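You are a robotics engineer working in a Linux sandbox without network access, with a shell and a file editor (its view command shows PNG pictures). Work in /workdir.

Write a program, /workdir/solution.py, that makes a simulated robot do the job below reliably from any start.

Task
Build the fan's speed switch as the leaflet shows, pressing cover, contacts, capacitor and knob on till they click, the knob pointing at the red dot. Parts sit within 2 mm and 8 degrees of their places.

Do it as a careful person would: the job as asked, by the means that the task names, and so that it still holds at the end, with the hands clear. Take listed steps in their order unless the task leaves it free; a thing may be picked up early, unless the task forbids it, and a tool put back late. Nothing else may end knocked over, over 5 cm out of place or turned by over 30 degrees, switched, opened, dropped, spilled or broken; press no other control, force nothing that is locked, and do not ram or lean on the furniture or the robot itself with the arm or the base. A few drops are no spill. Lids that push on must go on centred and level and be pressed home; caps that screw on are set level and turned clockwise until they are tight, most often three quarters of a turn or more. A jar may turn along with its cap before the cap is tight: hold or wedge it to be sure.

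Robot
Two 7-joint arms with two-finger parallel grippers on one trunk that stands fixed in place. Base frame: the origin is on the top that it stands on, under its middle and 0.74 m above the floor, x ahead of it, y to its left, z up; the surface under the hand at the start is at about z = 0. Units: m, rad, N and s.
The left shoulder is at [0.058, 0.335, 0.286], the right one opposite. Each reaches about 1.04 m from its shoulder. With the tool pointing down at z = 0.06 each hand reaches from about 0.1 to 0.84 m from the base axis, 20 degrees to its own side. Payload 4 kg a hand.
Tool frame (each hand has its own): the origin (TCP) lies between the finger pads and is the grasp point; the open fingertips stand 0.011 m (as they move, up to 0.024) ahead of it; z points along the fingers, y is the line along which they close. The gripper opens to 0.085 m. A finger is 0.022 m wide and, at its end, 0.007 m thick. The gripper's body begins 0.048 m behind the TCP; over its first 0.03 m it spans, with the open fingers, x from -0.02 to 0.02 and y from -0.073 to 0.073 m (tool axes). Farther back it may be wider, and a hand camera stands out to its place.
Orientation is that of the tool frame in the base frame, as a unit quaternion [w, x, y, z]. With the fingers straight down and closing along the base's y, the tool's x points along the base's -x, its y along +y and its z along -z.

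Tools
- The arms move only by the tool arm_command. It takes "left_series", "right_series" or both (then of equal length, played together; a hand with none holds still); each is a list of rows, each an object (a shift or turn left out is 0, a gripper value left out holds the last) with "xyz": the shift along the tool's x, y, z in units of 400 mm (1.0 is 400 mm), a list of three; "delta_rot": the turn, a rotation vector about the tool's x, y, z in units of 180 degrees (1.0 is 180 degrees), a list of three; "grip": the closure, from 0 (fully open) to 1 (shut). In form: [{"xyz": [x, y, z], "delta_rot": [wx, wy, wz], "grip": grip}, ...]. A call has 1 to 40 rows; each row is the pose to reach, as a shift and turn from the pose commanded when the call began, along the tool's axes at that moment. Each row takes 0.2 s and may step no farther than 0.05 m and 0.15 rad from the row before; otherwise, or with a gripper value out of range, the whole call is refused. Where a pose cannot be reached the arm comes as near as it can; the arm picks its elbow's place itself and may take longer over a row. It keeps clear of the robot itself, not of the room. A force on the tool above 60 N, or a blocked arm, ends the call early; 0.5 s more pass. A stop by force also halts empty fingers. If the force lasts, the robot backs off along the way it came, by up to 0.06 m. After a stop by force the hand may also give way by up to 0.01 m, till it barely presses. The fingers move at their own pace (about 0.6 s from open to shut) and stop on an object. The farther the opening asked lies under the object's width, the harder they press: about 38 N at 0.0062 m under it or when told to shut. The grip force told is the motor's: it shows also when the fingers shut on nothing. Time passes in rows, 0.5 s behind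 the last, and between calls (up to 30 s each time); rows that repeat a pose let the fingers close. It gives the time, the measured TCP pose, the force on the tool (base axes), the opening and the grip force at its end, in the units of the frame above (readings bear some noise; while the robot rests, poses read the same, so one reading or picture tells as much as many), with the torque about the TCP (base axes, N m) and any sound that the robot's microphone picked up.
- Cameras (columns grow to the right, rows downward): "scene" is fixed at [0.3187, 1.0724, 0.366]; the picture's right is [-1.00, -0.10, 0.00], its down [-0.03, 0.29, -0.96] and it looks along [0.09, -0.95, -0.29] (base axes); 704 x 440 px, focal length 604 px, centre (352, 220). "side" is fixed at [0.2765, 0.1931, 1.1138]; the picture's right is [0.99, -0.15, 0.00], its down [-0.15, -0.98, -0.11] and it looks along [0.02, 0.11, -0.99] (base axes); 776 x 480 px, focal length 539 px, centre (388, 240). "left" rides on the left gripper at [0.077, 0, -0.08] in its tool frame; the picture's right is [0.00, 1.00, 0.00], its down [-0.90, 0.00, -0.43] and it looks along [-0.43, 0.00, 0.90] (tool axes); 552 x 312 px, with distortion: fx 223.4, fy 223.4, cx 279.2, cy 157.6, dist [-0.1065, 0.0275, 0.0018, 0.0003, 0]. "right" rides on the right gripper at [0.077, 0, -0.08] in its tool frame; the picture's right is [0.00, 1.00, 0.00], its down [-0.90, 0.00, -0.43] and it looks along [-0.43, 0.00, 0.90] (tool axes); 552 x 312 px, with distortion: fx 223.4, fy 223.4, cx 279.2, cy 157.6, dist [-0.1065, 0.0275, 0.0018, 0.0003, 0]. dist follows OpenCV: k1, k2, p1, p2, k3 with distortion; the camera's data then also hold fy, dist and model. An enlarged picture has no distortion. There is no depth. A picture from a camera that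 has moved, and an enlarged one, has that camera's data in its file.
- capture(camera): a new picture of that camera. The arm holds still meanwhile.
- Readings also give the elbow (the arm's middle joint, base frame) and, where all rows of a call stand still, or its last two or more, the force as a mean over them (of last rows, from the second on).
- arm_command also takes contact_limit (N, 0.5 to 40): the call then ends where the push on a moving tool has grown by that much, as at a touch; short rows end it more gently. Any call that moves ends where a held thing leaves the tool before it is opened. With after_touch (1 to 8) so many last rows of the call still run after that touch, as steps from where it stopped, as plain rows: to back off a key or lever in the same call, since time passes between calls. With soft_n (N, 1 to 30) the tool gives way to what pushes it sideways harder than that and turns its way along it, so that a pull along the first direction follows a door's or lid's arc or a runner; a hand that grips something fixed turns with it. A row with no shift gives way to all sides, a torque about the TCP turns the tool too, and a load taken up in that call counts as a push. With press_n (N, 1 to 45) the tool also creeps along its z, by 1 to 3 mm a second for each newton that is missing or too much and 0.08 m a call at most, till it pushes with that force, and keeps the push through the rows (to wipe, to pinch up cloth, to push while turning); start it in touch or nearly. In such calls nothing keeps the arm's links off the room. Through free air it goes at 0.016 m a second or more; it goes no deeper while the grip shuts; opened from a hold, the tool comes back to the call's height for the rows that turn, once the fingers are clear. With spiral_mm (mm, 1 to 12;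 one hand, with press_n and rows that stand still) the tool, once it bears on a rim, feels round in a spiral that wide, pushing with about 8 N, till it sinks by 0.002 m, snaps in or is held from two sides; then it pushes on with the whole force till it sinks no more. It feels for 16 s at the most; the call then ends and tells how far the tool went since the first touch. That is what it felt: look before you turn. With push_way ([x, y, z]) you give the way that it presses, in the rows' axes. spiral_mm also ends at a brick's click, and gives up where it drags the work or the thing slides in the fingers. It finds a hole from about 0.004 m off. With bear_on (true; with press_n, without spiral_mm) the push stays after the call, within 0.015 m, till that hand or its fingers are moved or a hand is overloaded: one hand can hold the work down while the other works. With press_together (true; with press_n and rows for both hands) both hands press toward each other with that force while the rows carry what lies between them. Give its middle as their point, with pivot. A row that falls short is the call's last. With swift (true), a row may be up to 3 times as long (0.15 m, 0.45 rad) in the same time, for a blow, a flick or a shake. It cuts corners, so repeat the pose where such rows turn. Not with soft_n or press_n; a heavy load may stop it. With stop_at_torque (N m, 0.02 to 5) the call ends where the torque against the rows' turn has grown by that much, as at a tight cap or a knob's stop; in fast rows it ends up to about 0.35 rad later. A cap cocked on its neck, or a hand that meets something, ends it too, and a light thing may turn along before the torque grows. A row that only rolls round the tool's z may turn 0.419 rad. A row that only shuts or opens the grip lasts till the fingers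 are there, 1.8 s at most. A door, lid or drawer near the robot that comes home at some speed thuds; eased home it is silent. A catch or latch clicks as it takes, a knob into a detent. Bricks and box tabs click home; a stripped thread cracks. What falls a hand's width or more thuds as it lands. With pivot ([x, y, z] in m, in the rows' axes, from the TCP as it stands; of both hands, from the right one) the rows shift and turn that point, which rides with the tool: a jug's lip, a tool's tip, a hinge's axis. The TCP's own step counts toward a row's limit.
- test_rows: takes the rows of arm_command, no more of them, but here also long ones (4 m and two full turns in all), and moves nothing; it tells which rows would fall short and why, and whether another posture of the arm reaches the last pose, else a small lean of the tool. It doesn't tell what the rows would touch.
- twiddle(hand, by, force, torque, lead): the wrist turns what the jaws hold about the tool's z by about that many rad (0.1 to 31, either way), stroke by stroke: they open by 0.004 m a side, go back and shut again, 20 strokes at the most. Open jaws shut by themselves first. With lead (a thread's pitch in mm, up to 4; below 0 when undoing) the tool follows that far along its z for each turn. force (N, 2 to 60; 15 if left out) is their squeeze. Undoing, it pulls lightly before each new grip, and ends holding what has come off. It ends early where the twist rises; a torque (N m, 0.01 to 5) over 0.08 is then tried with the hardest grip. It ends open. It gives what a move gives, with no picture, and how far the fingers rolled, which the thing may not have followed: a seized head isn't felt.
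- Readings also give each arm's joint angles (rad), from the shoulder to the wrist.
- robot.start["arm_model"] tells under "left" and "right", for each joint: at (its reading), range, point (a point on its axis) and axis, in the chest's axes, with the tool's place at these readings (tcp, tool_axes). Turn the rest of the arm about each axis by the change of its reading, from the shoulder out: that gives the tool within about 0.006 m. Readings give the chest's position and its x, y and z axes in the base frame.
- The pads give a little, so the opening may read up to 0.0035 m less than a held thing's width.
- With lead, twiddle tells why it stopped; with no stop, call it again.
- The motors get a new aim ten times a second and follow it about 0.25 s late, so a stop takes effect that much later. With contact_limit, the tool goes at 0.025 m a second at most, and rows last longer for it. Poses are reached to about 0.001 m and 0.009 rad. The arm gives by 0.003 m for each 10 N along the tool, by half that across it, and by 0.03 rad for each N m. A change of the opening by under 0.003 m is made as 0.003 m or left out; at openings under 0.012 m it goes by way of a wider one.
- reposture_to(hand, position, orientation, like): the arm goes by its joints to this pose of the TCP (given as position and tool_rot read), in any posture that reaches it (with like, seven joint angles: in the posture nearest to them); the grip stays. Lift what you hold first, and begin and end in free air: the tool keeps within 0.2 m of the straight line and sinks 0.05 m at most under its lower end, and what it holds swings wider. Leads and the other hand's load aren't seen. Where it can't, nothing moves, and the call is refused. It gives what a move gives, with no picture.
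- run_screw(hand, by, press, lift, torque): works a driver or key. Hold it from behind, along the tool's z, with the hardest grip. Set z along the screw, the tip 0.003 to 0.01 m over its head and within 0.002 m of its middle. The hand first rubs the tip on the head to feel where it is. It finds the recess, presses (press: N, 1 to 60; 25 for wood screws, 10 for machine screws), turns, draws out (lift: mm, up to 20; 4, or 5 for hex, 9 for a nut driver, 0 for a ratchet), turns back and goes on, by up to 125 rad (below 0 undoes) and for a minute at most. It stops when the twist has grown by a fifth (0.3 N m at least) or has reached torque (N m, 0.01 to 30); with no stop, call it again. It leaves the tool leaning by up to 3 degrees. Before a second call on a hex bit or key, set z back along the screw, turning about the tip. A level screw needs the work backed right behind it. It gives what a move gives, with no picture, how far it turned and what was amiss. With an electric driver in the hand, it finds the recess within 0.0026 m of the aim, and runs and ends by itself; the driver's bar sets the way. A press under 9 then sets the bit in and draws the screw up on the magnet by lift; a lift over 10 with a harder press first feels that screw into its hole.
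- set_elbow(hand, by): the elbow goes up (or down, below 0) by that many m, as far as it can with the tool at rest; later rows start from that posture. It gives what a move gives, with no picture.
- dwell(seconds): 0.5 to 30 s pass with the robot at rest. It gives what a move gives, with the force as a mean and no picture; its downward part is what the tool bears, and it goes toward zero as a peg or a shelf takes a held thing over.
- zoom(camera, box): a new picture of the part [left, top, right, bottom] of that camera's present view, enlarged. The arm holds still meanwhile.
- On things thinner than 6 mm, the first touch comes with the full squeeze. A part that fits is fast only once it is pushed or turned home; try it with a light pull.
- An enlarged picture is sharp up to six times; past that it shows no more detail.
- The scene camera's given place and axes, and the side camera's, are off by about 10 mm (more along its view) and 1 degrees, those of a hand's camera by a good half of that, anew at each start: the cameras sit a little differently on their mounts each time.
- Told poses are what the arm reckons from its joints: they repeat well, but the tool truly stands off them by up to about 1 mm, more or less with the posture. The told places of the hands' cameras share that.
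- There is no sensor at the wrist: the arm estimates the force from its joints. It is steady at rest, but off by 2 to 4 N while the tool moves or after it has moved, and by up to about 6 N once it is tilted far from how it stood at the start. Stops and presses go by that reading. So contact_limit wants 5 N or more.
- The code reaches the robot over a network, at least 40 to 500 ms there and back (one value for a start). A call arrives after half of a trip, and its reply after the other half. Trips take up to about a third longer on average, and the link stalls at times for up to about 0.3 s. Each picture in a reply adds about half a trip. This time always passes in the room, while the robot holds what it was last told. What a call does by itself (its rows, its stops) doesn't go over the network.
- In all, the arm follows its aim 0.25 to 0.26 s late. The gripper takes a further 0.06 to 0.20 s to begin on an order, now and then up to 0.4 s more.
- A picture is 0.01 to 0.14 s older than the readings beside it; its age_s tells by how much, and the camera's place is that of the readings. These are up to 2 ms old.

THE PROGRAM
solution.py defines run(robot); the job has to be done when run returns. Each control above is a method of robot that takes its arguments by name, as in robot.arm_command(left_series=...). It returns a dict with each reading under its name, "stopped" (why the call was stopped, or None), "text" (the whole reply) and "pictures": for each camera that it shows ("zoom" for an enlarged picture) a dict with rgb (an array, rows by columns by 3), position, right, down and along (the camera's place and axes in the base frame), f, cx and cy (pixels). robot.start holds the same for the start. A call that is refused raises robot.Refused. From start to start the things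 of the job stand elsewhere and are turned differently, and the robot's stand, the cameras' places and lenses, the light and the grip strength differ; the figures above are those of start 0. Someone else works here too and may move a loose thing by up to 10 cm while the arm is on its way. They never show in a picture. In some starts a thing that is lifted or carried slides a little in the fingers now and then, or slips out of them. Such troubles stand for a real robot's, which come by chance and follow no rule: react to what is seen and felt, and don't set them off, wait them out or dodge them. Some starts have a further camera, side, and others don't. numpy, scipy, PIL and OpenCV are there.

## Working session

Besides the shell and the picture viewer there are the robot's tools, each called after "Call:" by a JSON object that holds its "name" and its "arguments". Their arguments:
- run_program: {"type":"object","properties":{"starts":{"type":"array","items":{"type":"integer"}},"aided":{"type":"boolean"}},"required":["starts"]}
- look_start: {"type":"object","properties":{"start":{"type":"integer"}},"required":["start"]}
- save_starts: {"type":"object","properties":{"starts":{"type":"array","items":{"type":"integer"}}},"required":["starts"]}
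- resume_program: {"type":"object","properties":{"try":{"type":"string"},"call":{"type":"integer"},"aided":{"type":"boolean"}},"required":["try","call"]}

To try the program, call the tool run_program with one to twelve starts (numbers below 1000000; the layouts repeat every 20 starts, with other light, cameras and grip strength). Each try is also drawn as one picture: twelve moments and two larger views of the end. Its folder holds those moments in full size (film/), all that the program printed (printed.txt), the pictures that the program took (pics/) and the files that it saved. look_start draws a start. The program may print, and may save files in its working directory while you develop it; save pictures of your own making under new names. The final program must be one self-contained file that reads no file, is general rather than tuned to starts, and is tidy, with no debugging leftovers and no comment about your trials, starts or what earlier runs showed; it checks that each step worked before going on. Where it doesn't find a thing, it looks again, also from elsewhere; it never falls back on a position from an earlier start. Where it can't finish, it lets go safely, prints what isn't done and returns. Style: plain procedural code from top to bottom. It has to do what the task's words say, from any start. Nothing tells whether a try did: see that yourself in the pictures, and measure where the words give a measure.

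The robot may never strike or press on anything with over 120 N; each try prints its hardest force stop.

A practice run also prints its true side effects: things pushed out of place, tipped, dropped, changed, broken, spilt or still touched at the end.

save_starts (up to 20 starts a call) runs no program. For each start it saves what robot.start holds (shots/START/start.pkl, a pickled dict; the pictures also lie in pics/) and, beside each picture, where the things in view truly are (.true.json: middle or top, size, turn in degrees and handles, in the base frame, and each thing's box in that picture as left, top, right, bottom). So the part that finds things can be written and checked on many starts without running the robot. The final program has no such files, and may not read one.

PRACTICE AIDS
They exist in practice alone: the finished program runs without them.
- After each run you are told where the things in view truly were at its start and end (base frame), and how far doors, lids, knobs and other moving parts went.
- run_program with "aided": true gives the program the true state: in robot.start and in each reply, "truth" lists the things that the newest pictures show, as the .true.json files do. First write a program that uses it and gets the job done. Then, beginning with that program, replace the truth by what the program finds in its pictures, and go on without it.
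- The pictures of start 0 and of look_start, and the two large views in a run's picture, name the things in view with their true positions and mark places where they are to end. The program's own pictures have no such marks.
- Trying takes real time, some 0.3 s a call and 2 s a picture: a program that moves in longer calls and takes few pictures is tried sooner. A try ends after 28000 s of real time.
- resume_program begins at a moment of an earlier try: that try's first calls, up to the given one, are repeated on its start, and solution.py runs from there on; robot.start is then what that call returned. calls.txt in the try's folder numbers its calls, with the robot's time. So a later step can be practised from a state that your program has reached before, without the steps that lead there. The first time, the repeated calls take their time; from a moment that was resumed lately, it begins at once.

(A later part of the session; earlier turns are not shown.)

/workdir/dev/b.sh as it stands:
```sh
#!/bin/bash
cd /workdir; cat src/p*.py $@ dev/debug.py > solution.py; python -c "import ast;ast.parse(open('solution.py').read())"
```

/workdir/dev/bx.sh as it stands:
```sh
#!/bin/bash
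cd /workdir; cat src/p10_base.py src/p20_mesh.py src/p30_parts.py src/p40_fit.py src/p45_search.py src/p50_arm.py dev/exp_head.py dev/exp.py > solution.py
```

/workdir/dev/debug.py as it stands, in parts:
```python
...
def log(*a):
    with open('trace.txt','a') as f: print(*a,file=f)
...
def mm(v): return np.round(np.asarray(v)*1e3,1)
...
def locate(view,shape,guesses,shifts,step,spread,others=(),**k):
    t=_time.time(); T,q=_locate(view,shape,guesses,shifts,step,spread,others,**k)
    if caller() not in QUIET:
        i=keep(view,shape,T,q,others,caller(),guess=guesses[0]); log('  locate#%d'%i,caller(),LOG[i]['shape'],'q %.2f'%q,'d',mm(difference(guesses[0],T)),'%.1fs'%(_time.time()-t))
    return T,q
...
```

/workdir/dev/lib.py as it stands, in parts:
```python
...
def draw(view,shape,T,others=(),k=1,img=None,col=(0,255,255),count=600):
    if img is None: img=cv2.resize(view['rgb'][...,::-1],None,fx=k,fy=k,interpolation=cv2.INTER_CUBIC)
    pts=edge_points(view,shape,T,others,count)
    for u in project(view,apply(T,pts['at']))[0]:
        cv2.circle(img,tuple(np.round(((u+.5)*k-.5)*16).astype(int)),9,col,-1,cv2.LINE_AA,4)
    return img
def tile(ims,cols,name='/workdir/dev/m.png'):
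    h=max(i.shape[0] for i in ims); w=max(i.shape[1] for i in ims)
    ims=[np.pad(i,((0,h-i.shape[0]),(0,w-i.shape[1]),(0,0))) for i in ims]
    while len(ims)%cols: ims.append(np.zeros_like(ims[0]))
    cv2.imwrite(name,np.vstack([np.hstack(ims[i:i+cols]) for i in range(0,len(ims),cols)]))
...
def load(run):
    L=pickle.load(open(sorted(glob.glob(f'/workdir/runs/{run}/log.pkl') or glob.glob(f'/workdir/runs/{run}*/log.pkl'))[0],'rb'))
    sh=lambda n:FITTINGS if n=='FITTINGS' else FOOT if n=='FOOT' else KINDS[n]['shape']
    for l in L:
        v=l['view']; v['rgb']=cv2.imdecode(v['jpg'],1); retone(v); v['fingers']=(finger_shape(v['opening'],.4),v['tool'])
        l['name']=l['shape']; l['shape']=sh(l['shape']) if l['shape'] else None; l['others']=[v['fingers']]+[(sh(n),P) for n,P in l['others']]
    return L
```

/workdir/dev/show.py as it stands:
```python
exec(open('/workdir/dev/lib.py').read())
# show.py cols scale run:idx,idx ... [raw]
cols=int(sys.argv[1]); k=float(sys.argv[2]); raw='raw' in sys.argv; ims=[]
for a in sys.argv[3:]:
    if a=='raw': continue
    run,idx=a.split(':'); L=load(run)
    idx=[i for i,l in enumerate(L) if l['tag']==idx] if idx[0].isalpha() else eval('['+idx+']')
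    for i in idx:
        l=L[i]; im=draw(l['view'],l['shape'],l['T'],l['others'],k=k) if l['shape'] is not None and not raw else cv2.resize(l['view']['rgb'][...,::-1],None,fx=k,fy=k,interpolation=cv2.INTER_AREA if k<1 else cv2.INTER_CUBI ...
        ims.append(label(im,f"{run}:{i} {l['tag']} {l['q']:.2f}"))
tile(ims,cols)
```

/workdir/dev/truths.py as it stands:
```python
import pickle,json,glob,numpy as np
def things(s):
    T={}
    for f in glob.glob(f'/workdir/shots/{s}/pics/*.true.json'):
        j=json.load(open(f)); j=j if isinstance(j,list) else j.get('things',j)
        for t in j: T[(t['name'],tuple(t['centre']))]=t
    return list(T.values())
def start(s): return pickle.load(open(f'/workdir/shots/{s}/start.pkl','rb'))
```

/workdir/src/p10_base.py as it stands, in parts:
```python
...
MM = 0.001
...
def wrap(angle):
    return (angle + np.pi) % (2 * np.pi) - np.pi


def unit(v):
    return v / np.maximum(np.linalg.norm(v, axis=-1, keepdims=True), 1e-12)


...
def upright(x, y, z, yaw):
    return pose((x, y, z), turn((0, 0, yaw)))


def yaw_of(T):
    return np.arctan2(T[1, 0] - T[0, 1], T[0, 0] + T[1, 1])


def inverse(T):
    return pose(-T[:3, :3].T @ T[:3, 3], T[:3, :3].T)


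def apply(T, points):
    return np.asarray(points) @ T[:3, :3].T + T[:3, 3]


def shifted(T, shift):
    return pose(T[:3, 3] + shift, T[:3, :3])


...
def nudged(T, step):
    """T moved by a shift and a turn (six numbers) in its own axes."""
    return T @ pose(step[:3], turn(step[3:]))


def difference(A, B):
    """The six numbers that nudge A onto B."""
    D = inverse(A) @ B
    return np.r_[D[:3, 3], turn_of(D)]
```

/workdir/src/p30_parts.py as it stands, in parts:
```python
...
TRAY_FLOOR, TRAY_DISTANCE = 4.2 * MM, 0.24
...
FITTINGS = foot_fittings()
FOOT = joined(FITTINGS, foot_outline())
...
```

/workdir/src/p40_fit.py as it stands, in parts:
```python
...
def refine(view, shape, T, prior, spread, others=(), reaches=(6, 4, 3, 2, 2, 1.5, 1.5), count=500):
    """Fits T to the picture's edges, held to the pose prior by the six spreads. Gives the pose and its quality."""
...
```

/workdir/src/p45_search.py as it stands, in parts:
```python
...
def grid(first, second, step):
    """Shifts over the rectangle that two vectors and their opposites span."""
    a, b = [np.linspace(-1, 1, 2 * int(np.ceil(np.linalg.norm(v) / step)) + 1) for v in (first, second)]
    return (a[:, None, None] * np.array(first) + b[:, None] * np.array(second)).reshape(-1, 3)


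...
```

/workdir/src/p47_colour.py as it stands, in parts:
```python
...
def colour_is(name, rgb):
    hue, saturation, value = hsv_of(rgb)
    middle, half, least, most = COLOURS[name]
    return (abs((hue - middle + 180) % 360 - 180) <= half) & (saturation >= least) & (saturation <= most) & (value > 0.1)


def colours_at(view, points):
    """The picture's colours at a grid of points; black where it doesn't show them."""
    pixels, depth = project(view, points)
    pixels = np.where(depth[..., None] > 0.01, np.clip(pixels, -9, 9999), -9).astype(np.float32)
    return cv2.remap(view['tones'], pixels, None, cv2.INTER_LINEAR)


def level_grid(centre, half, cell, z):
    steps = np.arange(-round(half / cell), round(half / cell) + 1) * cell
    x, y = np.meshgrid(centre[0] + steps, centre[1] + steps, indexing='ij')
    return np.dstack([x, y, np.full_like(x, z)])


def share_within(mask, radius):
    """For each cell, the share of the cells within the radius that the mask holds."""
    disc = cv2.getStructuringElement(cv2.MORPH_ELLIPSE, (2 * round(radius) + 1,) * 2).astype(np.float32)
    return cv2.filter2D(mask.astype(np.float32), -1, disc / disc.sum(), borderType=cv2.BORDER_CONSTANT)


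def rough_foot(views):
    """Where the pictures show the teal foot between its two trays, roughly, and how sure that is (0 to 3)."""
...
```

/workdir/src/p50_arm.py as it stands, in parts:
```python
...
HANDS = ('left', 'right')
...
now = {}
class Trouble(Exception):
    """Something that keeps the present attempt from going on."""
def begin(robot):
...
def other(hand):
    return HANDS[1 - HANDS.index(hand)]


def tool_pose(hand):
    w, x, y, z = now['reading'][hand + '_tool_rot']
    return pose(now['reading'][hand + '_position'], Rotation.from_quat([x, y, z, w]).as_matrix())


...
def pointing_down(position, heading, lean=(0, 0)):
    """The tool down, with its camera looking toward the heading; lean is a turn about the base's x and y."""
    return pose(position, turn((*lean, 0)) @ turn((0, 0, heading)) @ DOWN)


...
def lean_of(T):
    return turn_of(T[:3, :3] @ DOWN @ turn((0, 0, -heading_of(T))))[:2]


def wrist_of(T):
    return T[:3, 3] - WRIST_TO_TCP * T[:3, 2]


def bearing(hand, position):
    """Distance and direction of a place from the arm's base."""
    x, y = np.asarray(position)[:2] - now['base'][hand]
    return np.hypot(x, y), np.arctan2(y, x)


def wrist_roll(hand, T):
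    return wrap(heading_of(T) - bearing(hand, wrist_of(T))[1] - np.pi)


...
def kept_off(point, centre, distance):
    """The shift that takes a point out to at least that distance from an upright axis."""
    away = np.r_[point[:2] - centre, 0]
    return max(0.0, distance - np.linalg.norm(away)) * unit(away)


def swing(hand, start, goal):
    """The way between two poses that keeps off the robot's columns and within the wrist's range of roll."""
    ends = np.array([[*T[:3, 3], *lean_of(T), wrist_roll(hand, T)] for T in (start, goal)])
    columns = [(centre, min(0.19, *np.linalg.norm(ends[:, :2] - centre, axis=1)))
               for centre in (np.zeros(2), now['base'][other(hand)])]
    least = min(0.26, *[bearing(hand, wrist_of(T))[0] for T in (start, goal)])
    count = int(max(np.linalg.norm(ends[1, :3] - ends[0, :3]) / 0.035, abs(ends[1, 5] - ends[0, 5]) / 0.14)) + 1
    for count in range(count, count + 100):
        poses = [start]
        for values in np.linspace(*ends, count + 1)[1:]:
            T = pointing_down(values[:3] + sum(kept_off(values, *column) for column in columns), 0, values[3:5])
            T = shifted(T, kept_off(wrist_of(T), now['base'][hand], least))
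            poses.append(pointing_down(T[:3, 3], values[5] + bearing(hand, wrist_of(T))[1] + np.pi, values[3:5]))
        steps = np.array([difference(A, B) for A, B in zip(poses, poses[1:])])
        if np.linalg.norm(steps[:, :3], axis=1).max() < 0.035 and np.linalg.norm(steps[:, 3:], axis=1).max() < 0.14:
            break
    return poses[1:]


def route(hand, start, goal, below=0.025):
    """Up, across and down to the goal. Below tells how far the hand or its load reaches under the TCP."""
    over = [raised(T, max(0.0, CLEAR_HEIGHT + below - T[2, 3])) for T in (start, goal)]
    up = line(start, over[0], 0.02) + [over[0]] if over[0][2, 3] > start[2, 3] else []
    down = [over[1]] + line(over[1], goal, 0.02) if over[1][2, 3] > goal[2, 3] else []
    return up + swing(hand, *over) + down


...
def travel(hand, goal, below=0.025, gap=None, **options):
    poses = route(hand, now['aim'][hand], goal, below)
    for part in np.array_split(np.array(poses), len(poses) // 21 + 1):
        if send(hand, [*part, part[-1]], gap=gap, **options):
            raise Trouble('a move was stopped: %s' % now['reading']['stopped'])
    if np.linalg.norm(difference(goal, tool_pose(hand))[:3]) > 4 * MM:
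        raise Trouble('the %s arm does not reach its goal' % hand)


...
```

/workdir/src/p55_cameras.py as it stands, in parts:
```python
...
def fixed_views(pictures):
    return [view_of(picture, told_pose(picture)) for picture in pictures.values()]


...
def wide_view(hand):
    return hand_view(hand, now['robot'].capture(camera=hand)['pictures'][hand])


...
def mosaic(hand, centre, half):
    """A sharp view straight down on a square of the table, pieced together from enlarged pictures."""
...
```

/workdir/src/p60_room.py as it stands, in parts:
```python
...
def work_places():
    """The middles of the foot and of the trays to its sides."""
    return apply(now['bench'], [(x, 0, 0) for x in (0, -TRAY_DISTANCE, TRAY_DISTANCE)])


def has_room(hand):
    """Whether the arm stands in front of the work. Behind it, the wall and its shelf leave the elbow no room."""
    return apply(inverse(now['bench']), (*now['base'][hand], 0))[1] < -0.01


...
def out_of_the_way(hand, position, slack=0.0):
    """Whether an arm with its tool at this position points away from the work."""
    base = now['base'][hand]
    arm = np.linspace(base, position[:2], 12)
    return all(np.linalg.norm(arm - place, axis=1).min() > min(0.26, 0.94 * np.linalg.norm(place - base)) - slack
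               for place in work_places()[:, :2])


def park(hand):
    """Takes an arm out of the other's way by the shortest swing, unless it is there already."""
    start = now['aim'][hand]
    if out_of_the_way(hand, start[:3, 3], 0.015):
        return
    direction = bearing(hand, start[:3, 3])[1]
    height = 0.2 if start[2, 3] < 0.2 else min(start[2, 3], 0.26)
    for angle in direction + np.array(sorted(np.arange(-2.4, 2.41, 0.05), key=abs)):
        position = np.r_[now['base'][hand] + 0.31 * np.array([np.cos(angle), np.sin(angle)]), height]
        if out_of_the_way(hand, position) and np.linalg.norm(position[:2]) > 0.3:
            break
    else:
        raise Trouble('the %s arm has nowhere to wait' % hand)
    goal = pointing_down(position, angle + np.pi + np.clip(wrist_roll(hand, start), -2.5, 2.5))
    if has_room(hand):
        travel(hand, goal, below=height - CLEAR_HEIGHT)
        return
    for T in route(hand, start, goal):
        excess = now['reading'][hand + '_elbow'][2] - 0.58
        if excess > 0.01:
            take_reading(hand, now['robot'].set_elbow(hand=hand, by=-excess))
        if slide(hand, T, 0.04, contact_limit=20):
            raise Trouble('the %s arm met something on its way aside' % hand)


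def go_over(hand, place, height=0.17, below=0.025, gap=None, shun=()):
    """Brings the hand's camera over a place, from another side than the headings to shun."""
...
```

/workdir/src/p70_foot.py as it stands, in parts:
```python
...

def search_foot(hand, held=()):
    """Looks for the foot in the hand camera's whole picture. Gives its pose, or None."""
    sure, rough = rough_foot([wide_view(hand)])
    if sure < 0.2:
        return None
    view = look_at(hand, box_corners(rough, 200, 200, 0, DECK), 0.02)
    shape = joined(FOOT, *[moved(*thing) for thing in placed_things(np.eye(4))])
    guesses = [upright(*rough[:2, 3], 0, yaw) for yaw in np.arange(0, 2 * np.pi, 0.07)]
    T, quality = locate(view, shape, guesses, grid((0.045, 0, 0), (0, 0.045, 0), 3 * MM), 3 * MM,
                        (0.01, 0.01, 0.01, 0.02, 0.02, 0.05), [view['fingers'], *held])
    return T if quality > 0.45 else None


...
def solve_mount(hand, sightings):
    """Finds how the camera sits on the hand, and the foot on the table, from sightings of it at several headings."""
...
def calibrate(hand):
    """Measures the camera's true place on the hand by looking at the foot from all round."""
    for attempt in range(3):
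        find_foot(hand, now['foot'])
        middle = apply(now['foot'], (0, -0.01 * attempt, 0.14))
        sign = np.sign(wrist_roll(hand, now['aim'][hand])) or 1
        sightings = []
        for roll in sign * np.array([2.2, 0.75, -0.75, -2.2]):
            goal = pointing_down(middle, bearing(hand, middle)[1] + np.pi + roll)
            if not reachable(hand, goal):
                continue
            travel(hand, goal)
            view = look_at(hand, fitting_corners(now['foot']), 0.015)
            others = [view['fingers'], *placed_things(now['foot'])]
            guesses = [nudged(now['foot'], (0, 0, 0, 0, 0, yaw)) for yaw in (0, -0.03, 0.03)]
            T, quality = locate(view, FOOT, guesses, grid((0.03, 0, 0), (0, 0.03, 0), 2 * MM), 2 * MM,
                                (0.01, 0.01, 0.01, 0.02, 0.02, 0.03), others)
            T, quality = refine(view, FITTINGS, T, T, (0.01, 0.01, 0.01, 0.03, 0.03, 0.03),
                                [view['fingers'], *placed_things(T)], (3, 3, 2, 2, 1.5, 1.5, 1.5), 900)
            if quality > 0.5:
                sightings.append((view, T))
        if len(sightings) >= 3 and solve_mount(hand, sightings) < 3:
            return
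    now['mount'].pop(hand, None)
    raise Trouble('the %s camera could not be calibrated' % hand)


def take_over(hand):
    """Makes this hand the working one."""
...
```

```bash
cd /workdir; cat > /tmp/a.py <<'E'
exec(open('/workdir/dev/lib.py').read())
for s in range(20):
    T=things(s); f=[t for t in T if 'foot' in t['name']][0]
    F=upright(*f['centre'][:2],0,np.radians(f['yaw']))
    out=[]
    for n in ('latch','cover','knob','capac','spring','contact'):
        P=[apply(inverse(F),t['centre'])[:2]*1e3 for t in T if n in t['name']]
        y=[round(wrap(np.radians(t['yaw']-f['yaw']))*57.3) for t in T if n in t['name']]
        out.append(f"{n}{len(P)} {np.round(np.mean(P,0)).astype(int) if P else ''} {y[:1]}")
    print(s,*out)
E
python /tmp/a.py; python dev/show.py 2 1.4 013_start1:1,2,3,4
```

```text
0 latch1 [-274  128] [13] cover1 [233  95] [-4] knob1 [271  16] [-4] capac1 [183  23] [-4] spring4 [-245   -3] [13] contact3 [223 -37] [-4]
1 latch1 [-253   11] [13] cover1 [220 112] [11] knob1 [277  46] [11] capac1 [191  29] [11] spring4 [-222 -120] [13] contact3 [245 -18] [11]
2 latch1 [-252   60] [7] cover1 [230 114] [6] knob1 [282  43] [6] capac1 [194  34] [6] spring4 [-236  -73] [7] contact3 [244 -17] [6]
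3 latch1 [-261  116] [-1] cover1 [224 125] [1] knob1 [271  50] [1] capac1 [182  47] [1] spring4 [-263  -18] [-1] contact3 [228  -8] [1]
4 latch1 [-242  103] [-2] cover1 [243  65] [-7] knob1 [278 -15] [-7] capac1 [191  -5] [-7] spring4 [-247  -31] [-2] contact3 [227 -66] [-7]
5 latch1 [-222   84] [-2] cover1 [248  83] [-2] knob1 [290   5] [-2] capac1 [202   8] [-2] spring4 [-227  -50] [-2] contact3 [245 -49] [-2]
6 latch1 [-241   32] [8] cover1 [224  52] [7] knob1 [277 -17] [7] capac1 [189 -28] [7] spring4 [-223 -101] [8] contact3 [240 -79] [7]
7 latch1 [-228   66] [-7] cover1 [240  21] [0] knob1 [283 -56] [0] capac1 [195 -55] [0] spring4 [-244  -66] [-7] contact3 [ 239 -111] [0]
8 latch1 [-248   10] [12] cover1 [217 123] [13] knob1 [277  59] [13] capac1 [192  39] [13] spring4 [-219 -122] [12] contact3 [247  -5] [13]
9 latch1 [-220  137] [-9] cover1 [257  44] [-13] knob1 [284 -40] [-13] capac1 [198 -21] [-13] spring4 [-241    5] [-9] contact3 [228 -85] [-13]
10 latch1 [-226  107] [-3] cover1 [244  96] [-8] knob1 [277  15] [-8] capac1 [191  27] [-8] spring4 [-233  -27] [-3] contact3 [226 -34] [-8]
11 latch1 [-251   50] [7] cover1 [222 110] [6] knob1 [273  39] [6] capac1 [185  30] [6] spring4 [-235  -82] [7] contact3 [235 -21] [6]
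12 latch1 [-245   97] [3] cover1 [227  95] [2] knob1 [273  21] [2] capac1 [186  18] [2] spring4 [-238  -36] [3] contact3 [232 -37] [2]
13 latch1 [-256   85] [11] cover1 [231 124] [8] knob1 [285  55] [8] capac1 [198  43] [8] spring4 [-231  -47] [11] contact3 [250  -7] [8]
14 latch1 [-229  141] [-3] cover1 [265  97] [-5] knob1 [302  18] [-5] capac1 [214  25] [-5] spring3 [-213    6] [-3] contact3 [253 -34] [-5]
15 latch1 [-240   86] [-2] cover1 [228 124] [-1] knob1 [271  47] [-1] capac1 [183  48] [-1] spring4 [-244  -48] [-2] contact3 [226  -8] [-1]
16 latch1 [-247  103] [-1] cover1 [234  20] [-3] knob1 [275 -58] [-3] capac1 [186 -54] [-3] spring4 [-250  -31] [-1] contact3 [ 228 -112] [-3]
17 latch1 [-252   73] [-1] cover1 [227  56] [-3] knob1 [267 -22] [-3] capac1 [179 -17] [-3] spring4 [-254  -61] [-1] contact3 [220 -76] [-3]
18 latch1 [-255   50] [12] cover1 [219 109] [10] knob1 [276  41] [10] capac1 [189  27] [10] spring4 [-227  -80] [12] contact3 [243 -21] [10]
19 latch1 [-257   92] [9] cover1 [222 150] [11] knob1 [280  83] [11] capac1 [194  66] [11] spring4 [-236  -40] [9] contact3 [248  20] [11]
```

View /workdir/dev/m.png

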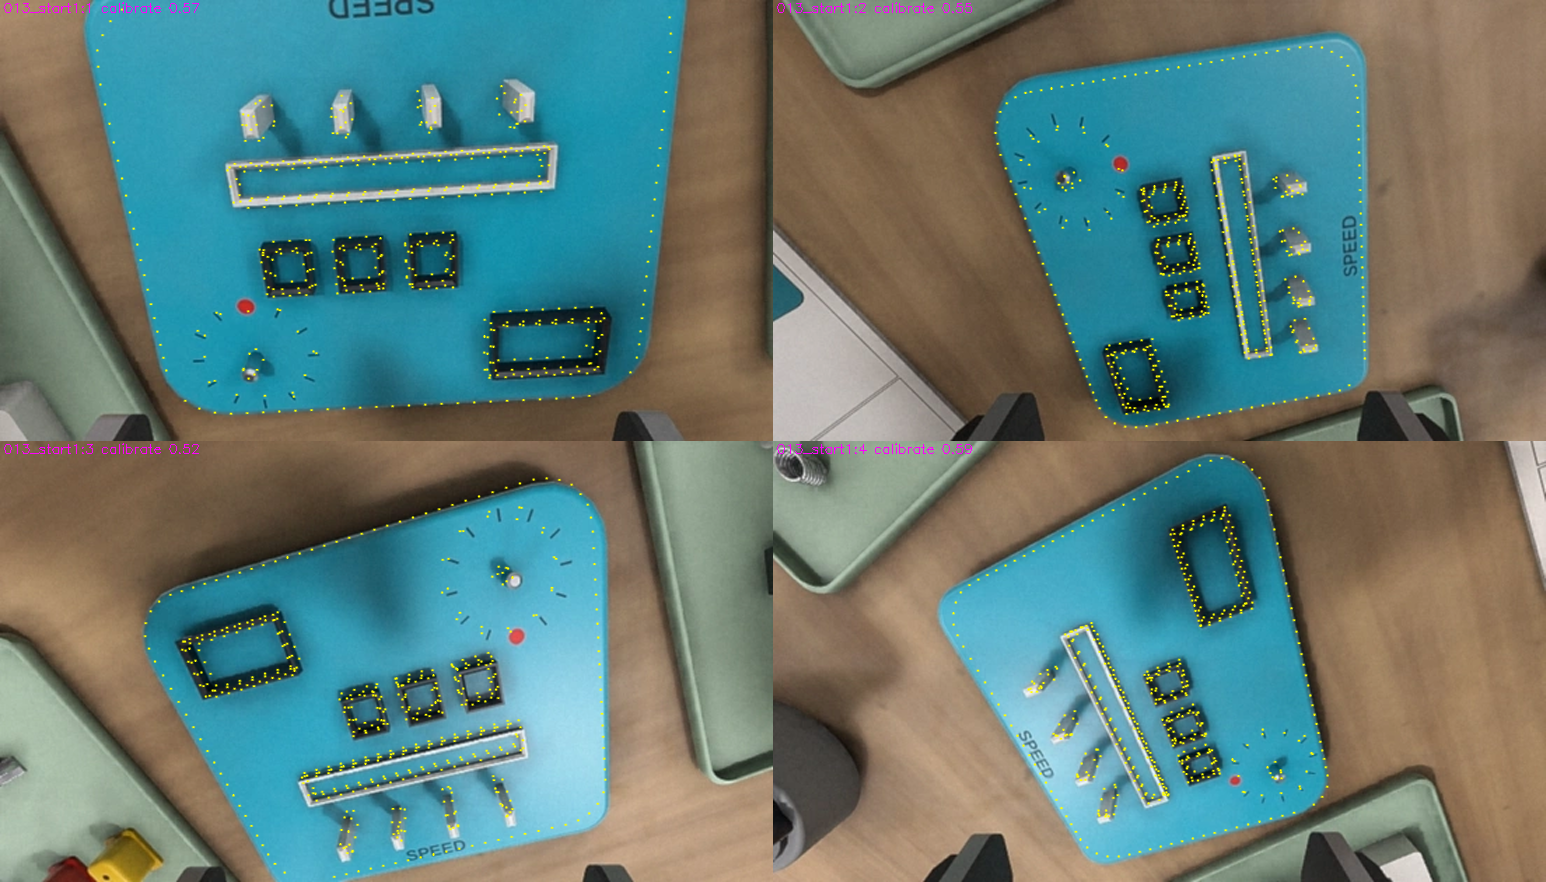

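```bash
cd /workdir; cat > /tmp/a.py <<'E'
exec(open('/workdir/dev/lib.py').read())
import os,collections
S=collections.defaultdict(set)
for s in sorted(map(int,os.listdir('/workdir/shots'))):
    T=things(s); f=[t for t in T if 'foot' in t['name']][0]
    if s<20 or s%20<3: print(s,f['size'],f['foot_top_z'],f['centre'],f['yaw'])
    for t in T: S[t['name']].add(tuple(t['size']))
for k,v in S.items(): print(k,sorted(v))
E
python /tmp/a.py
```

```text
0 [0.197, 0.164, 0.05] [0.0, 0.05] [0.346, 0.22, 0.025] -131.0
1 [0.197, 0.164, 0.05] [0.0, 0.05] [0.232, -0.088, 0.025] -101.0
2 [0.197, 0.164, 0.05] [0.0, 0.05] [0.382, 0.209, 0.025] -143.0
3 [0.197, 0.164, 0.05] [0.0, 0.05] [0.357, 0.211, 0.025] -137.0
4 [0.197, 0.164, 0.05] [0.0, 0.05] [0.214, -0.085, 0.025] -84.0
5 [0.197, 0.164, 0.05] [0.0, 0.05] [0.393, 0.215, 0.025] -133.0
6 [0.197, 0.164, 0.05] [0.0, 0.05] [0.401, 0.2, 0.025] -140.0
7 [0.197, 0.164, 0.05] [0.0, 0.05] [0.398, 0.205, 0.025] -130.0
8 [0.197, 0.164, 0.05] [0.0, 0.05] [0.379, 0.209, 0.025] -148.0
9 [0.197, 0.164, 0.05] [0.0, 0.05] [0.374, 0.223, 0.025] -126.0
10 [0.197, 0.164, 0.05] [0.0, 0.05] [0.364, 0.243, 0.025] -133.0
11 [0.197, 0.164, 0.05] [0.0, 0.05] [0.368, 0.207, 0.025] -141.0
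12 [0.197, 0.164, 0.05] [0.0, 0.05] [0.371, 0.202, 0.025] -134.0
13 [0.197, 0.164, 0.05] [0.0, 0.05] [0.36, 0.236, 0.025] -142.0
14 [0.197, 0.164, 0.05] [0.0, 0.05] [0.187, 0.129, 0.025] -89.0
15 [0.197, 0.164, 0.05] [0.0, 0.05] [0.358, 0.215, 0.025] -136.0
16 [0.197, 0.164, 0.05] [0.0, 0.05] [0.385, 0.19, 0.025] -130.0
17 [0.197, 0.164, 0.05] [0.0, 0.05] [0.232, -0.101, 0.025] -87.0
18 [0.197, 0.164, 0.05] [0.0, 0.05] [0.368, -0.184, 0.025] -56.0
19 [0.197, 0.164, 0.05] [0.0, 0.05] [0.188, 0.124, 0.025] -99.0
100 [0.197, 0.164, 0.05] [0.0, 0.05] [0.346, 0.22, 0.025] -131.0
101 [0.197, 0.164, 0.05] [0.0, 0.05] [0.232, -0.088, 0.025] -101.0
102 [0.197, 0.164, 0.05] [0.0, 0.05] [0.382, 0.209, 0.025] -143.0
221 [0.197, 0.164, 0.05] [0.0, 0.05] [0.232, -0.088, 0.025] -101.0
222 [0.197, 0.164, 0.05] [0.0, 0.05] [0.382, 0.209, 0.025] -143.0
341 [0.197, 0.164, 0.05] [0.0, 0.05] [0.232, -0.088, 0.025] -101.0
342 [0.197, 0.164, 0.05] [0.0, 0.05] [0.382, 0.209, 0.025] -143.0
weighted fan foot [(0.197, 0.164, 0.05)]
key spring [(0.013, 0.012, 0.013)]
red switch key [(0.02, 0.029, 0.025)]
white switch key [(0.02, 0.029, 0.025)]
yellow switch key [(0.02, 0.029, 0.025)]
blue switch key [(0.02, 0.029, 0.025)]
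latch bar [(0.104, 0.01, 0.016)]
contact block [(0.012, 0.014, 0.024)]
switch cover [(0.12, 0.057, 0.02)]
capacitor [(0.038, 0.02, 0.029)]
timer knob [(0.032, 0.032, 0.019)]
switch leaflet [(0.42, 0.193, 0.265)]
contact tray [(0.21, 0.23, 0.012)]
key tray [(0.21, 0.23, 0.012)]
felt oil ring [(0.022, 0.022, 0.012)]
```

```bash
cd /workdir; cat > /tmp/a.py <<'E'
exec(open('/workdir/dev/lib.py').read())
import os
for s in sorted(map(int,os.listdir('/workdir/shots'))):
    T=things(s); f=[t for t in T if 'foot' in t['name']][0]; F=upright(*f['centre'][:2],0,np.radians(f['yaw']))
    for t in T:
        if 'felt' in t['name'] or ('tray' in t['name'] and s<20): print(s,t['name'],np.round(apply(inverse(F),t['centre'])*1e3),t['yaw']-f['yaw'],t['foot_top_z'])
ims=[]
for run in('013_start1','013_start2','013_start14'):
    L=load(run)
    for i,l in enumerate(L):
        if l['tag']!='calibrate': continue
        view=l['view']; G=l['guess']; t=time.time()
        ray=unit(G[:3,3]-view['camera'][:3,3])
        guesses=[shifted(nudged(G,(0,0,0,0,0,yaw)),d*ray) for yaw in (0,-.015,.015,-.03,.03) for d in np.arange(-4,5)*.005]
        T,q=locate(view,FOOT,guesses,grid((.03,0,0),(0,.03,0),1.5*MM),1.5*MM,(.01,.01,.01,.02,.02,.03),[view['fingers']])
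        T2,q2=refine(view,FITTINGS,T,T,(.01,.01,.01,.03,.03,.03),[view['fingers']],(3,3,2,2,1.5,1.5,1.5),900)
        print(run,i,'%.2f -> %.2f %.2f'%(l['q'],q,q2),np.round(difference(G,T2)*1e3,1),'%.1fs'%(time.time()-t))
        if run=='013_start1': ims.append(draw(view,FOOT,T2,[view['fingers']],k=1.4))
tile(ims,2)
E
python /tmp/a.py
```

```text
119 felt oil ring [-318.  197.  690.] 9.0 [0.684, 0.696]
013_start1 1 0.57 -> 0.74 0.78 [-0.7 -1.1 10.3  0.6 -6.  -1.6] 0.2s
013_start1 2 0.55 -> 0.72 0.80 [-1.5  1.7 10.9 -1.7 -4.  -1. ] 0.2s
013_start1 3 0.52 -> 0.79 0.80 [-4.4  0.7 10.6 -0.2  2.7 -0.7] 0.2s
013_start1 4 0.59 -> 0.74 0.77 [ -3.7  -1.9  11.1 -14.    1.8  -2.1] 0.2s
013_start2 1 0.73 -> 0.72 0.78 [-1.2 -0.9 -4.4  4.7  8.2  1.7] 0.2s
013_start2 2 0.71 -> 0.72 0.75 [11.2 -0.4 -4.1 -9.7  4.9 -1.3] 0.2s
013_start2 3 0.77 -> 0.75 0.76 [ 13.3 -12.5  -4.8  -1.8  -8.5   1.9] 0.2s
013_start2 4 0.71 -> 0.72 0.76 [  1.6 -16.   -3.8 -20.   -0.9   2.5] 0.2s
013_start14 1 0.63 -> 0.77 0.85 [ -2.6  -1.5 -12.5  -2.6   5.3   0.5] 0.2s
013_start14 2 0.76 -> 0.78 0.87 [ 10.7   0.  -12.4  -1.8   7.5  -0.2] 0.2s
013_start14 3 0.54 -> 0.83 0.86 [ 14.  -13.3 -12.8   4.6  -3.3   1. ] 0.2s
013_start14 4 0.63 -> 0.83 0.85 [  1.1 -17.7 -12.5  -7.   -8.9   1.8] 0.2s
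013_start14 8 0.68 -> 0.66 0.69 [ -1.4  -0.2   0.8 -18.1  -1.9   0.7] 0.2s
013_start14 9 0.74 -> 0.74 0.71 [ -5.4   2.2  -0.2 -10.7  -0.1   4.5] 0.2s
013_start14 10 0.70 -> 0.70 0.74 [-3.6  6.2  1.4 -0.2  3.2  5.3] 0.2s
013_start14 11 0.72 -> 0.71 0.75 [ 0.6  5.2  0.7 12.4 -0.5  3.9] 0.2s
```

```bash
cd /workdir; cat runs/013_start2/trace.txt | head -24 | cut -c1-200; python - <<'E'
import re
p='src/p50_arm.py'; s=open(p).read()
a=s.index('def swing('); b=s.index('def route(')
s=s[:a]+'''def swing(hand, start, goal):
    """The way between two poses that keeps off the robot's columns and within the wrist's range of roll."""
    stations = [np.r_[T[:3, 3], lean_of(T), wrist_roll(hand, T)] for T in (start, goal)]
    columns = [(centre, min(0.19, *[np.linalg.norm(end[:2] - centre) for end in stations]))
               for centre in (np.zeros(2), now['base'][other(hand)])]
    least = min(0.26, *[bearing(hand, wrist_of(T))[0] for T in (start, goal)])
    directions = [bearing(hand, end)[1] for end in stations]
    if np.ptp(directions) > 2:
        stations.insert(1, np.r_[around(hand, 0.35, np.mean(directions)), np.mean(stations, 0)[2:]])

    def pose_at(share):
        values = np.array([np.interp(share, np.linspace(0, 1, len(stations)), row) for row in np.transpose(stations)])
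        T = pointing_down(values[:3] + sum(kept_off(values, *column) for column in columns), 0, values[3:5])
        T = shifted(T, kept_off(wrist_of(T), now['base'][hand], least))
        return pointing_down(T[:3, 3], values[5] + bearing(hand, wrist_of(T))[1] + np.pi, values[3:5])

    shares = np.linspace(0, 1, 41)
    samples = [pose_at(share) for share in shares]
    steps = np.array([difference(A, B) for A, B in zip(samples, samples[1:])])
    rows = np.maximum(np.linalg.norm(steps[:, :3], axis=1) / 0.035, np.linalg.norm(steps[:, 3:], axis=1) / 0.13)
    rows = np.r_[0, np.cumsum(rows + 1e-6)]
    return [pose_at(share) for share in np.interp(np.linspace(0, rows[-1], int(rows[-1]) + 2)[1:], rows, shares)]


'''+s[b:]
s=s.replace('''def wrist_roll(''','''def around(hand, distance, direction):
    return now['base'][hand] + distance * np.array([np.cos(direction), np.sin(direction)])


def wrist_roll(''',1)
s=s.replace('''            raise Trouble('a move was stopped: %s' % now['reading']['stopped'])
    if np.linalg.norm(difference(goal, tool_pose(hand))[:3]) > 4 * MM:
        raise Trouble('the %s arm does not reach its goal' % hand)
''','''            raise Trouble('a move was stopped: %s' % now['reading']['stopped'])
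        if np.linalg.norm(difference(part[-1], tool_pose(hand))[:3]) > 5 * MM:
            raise Trouble('the %s arm does not reach its goal' % hand)
''')
open(p,'w').write(s)

p='src/p60_room.py'; s=open(p).read()
s=s.replace('''        position = np.r_[now['base'][hand] + 0.31 * np.array([np.cos(angle), np.sin(angle)]), height]
        if out_of_the_way(hand, position) and np.linalg.norm(position[:2]) > 0.3:
''','''        position = np.r_[around(hand, 0.31, angle), height]
        if out_of_the_way(hand, position) and -0.8 < (angle if hand == 'left' else -angle) < 2.7:
''').replace("np.arange(-2.4, 2.41, 0.05)","np.arange(-4, 4, 0.05)")
s=s.replace("[(x, 0, 0) for x in (0, -TRAY_DISTANCE, TRAY_DISTANCE)]","[(0, 0, 0), (-TRAY_DISTANCE, 0.02, 0), (TRAY_DISTANCE, 0.02, 0)]")
open(p,'w').write(s)

p='src/p70_foot.py'; s=open(p).read()
s=s.replace('''            guesses = [nudged(now['foot'], (0, 0, 0, 0, 0, yaw)) for yaw in (0, -0.03, 0.03)]
            T, quality = locate(view, FOOT, guesses, grid((0.03, 0, 0), (0, 0.03, 0), 2 * MM), 2 * MM,
''','''            guesses = at_depths(view, [nudged(now['foot'], (0, 0, 0, 0, 0, yaw)) for yaw in np.arange(-2, 3) * 0.017], 5)
            T, quality = locate(view, FOOT, guesses, grid((0.036, 0, 0), (0, 0.036, 0), 1.5 * MM), 1.5 * MM,
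''').replace("if quality > 0.5:\n                sightings","if quality > 0.55:\n                sightings").replace("solve_mount(hand, sightings) < 3","solve_mount(hand, sightings) < 1.2")
s=s.replace('''    guesses = [upright(*rough[:2, 3], 0, yaw) for yaw in np.arange(0, 2 * np.pi, 0.07)]
''','''    guesses = [upright(*rough[:2, 3], 0, yaw) for yaw in np.arange(0, 2 * np.pi, 0.07)]
    guesses = at_depths(view, guesses, 0 if hand in now['mount'] else 1, 0.012)
''')
s=s.replace('''def search_foot(''','''def at_depths(view, guesses, count, step=0.005):
    """The guesses, and each of them nearer to the camera and farther from it by up to count steps."""
    ray = unit(guesses[0][:3, 3] - view['camera'][:3, 3])
    return [shifted(T, k * step * ray) for T in guesses for k in sorted(range(-count, count + 1), key=abs)]


def search_foot(''',1)
open(p,'w').write(s)
E
cat > dev/stage2.py <<'E'

def tray_near(hand, place):
    floor = level_grid(place, 0.25, 0.005, TRAY_FLOOR)
    share = share_within(colour_is('green', colours_at(wide_view(hand), floor)), 0.125 / 0.005)
    return floor[np.unravel_index(share.argmax(), share.shape)] if share.max() > 0.3 else place

def run(robot):
    begin(robot)
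    sure, now['bench'] = rough_foot(fixed_views({c:p for c,p in robot.start['pictures'].items() if c!='side'}))
    now['foot']=now['bench']; log('rough',sure,mm(now['foot'][:3,3]),np.degrees(yaw_of(now['foot'])))
    hands=sorted([h for h in HANDS if has_room(h)],key=lambda h:abs(bearing(h,now['foot'][:3,3])[0]-.42))
    for hand in hands:
        take_over(hand); now['bench']=now['foot']; park(other(hand))
        for p in work_places()[1:]:
            try:
                go_over(hand,p); p=tray_near(hand,p); go_over(hand,p); mosaic(hand,p,.15)
            except Trouble: pass
E
dev/b.sh dev/stage2.py
```

```text
rough 2.2773242 [380. 200.   0.] -144.0
   set_elbow -0.053100000000000036 [-1.637, -0.777, -1.782, 1.433, -0.757, 1.522, 2.962] [0.0669, -0.03, 0.581] None 1.8
    send r park 2  {'contact_limit': 20} to [366.8  -1.8 252.8] err [-0.1  0.3  0.1] F [-1.2, 0.1, 1.0] op 0.0851 0.0 el 0.61 q7 2.939  t 4.2
   set_elbow -0.029900000000000038 [-1.592, -0.778, -1.669, 1.539, -0.777, 1.524, 3.039] [0.054, -0.0302, 0.581] None 5.5
    send r park 2  {'contact_limit': 20} to [358.2 -34.8 252.8] err [ 0.  -0.3  0. ] F [-1.6, 1.0, -0.7] op 0.0851 0.0 el 0.61 q7 3.012  t 7.9
   set_elbow -0.029000000000000026 [-1.562, -0.731, -1.63, 1.639, -0.74, 1.48, 3.063] [0.045, -0.0441, 0.595] None 9.2
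    send r park 2  {'contact_limit': 20} to [349.6 -67.9 252.8] err [-0.2  0.2  0.2] F [-1.4, -1.0, 0.3] op 0.0851 0.0 el 0.62 q7 3.032  t 11.5
   set_elbow -0.03590000000000004 [-1.532, -0.682, -1.595, 1.724, -0.689, 1.435, 3.061] [0.0381, -0.06, 0.6079] None 12.6
    send r park 2  {'contact_limit': 20} to [ 341.  -101.   252.8] err [-0.4  0.4  0.3] F [-1.7, -0.4, 1.3] op 0.0851 0.1 el 0.63 q7 3.012  t 15.1
   set_elbow -0.05390000000000006 [-1.508, -0.616, -1.569, 1.806, -0.632, 1.379, 3.049] [0.0331, -0.0832, 0.6259] None 16.3
    send r park 2  {'contact_limit': 20} to [ 332.4 -134.1  252.8] err [ 0.3 -0.3 -0.2] F [-0.2, -0.4, 0.1] op 0.0851 0.0 el 0.65 q7 2.981  t 18.6
   set_elbow -0.06800000000000006 [-1.489, -0.585, -1.503, 1.876, -0.595, 1.358, 3.056] [0.0289, -0.0939, 0.633] None 19.8
    send r park 2  {'contact_limit': 20} to [ 323.8 -167.1  252.8] err [-0.2 -0.3 -0.2] F [-2.5, 1.0, 0.1] op 0.0851 0.1 el 0.65 q7 2.981  t 22.2
    send l go_over 15 gap 0.0850  to [356.5 262.4 200. ] err [-0.4 -0.5  0. ] F [0.7, 0.1, 0.2] op 0.0851 0.0 el 0.7 q7 -1.752  t 26.4
    send l go_over 3 gap 0.0850  to [380. 230. 170.] err [ 0.4 -0.1 -0.2] F [0.5, -0.4, 0.6] op 0.0851 0.1 el 0.69 q7 -1.801  t 28.2
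  locate#0 search_foot FOOT q 0.71 d [   11.8     6.9    -3.      8.3     9.2 -2493.9] 0.3s
    send l calibrate 4   to [391.8 206.9 140. ] err [0.3 0.4 0.4] F [-0.5, -0.3, 1.1] op 0.0851 0.0 el 0.68 q7 -2.08  t 31.4
  locate#1 calibrate FOOT q 0.73 d [-1.6 -1.2 -3.7  0.7 10.   4.9] 0.1s
    send l calibrate 12   to [391.8 206.9 140. ] err [0.5 0.5 0.5] F [0.6, 0.1, 0.2] op 0.0851 0.1 el 0.68 q7 -0.798  t 35.5
  locate#2 calibrate FOOT q 0.71 d [10.7 -0.2 -3.6 -3.7  9.2 -5.1] 0.1s
    send l calibrate 12   to [391.8 206.9 140. ] err [-0.1  0.3  0.4] F [-0.5, -0.9, -0.4] op 0.0851 0.0 el 0.68 q7 0.475  t 39.4
  locate#3 calibrate FOOT q 0.77 d [ 13.3 -12.5  -4.4  -2.2  -7.9   2.2] 0.1s
    send l calibrate 12   to [391.8 206.9 140. ] err [0.3 0.3 0.3] F [-0.7, 0.4, -0.8] op 0.0851 0.1 el 0.65 q7 1.648  t 43.4
  locate#4 calibrate FOOT q 0.71 d [  2.6 -15.6  -2.3  -9.4 -12.1   3.3] 0.1s
```

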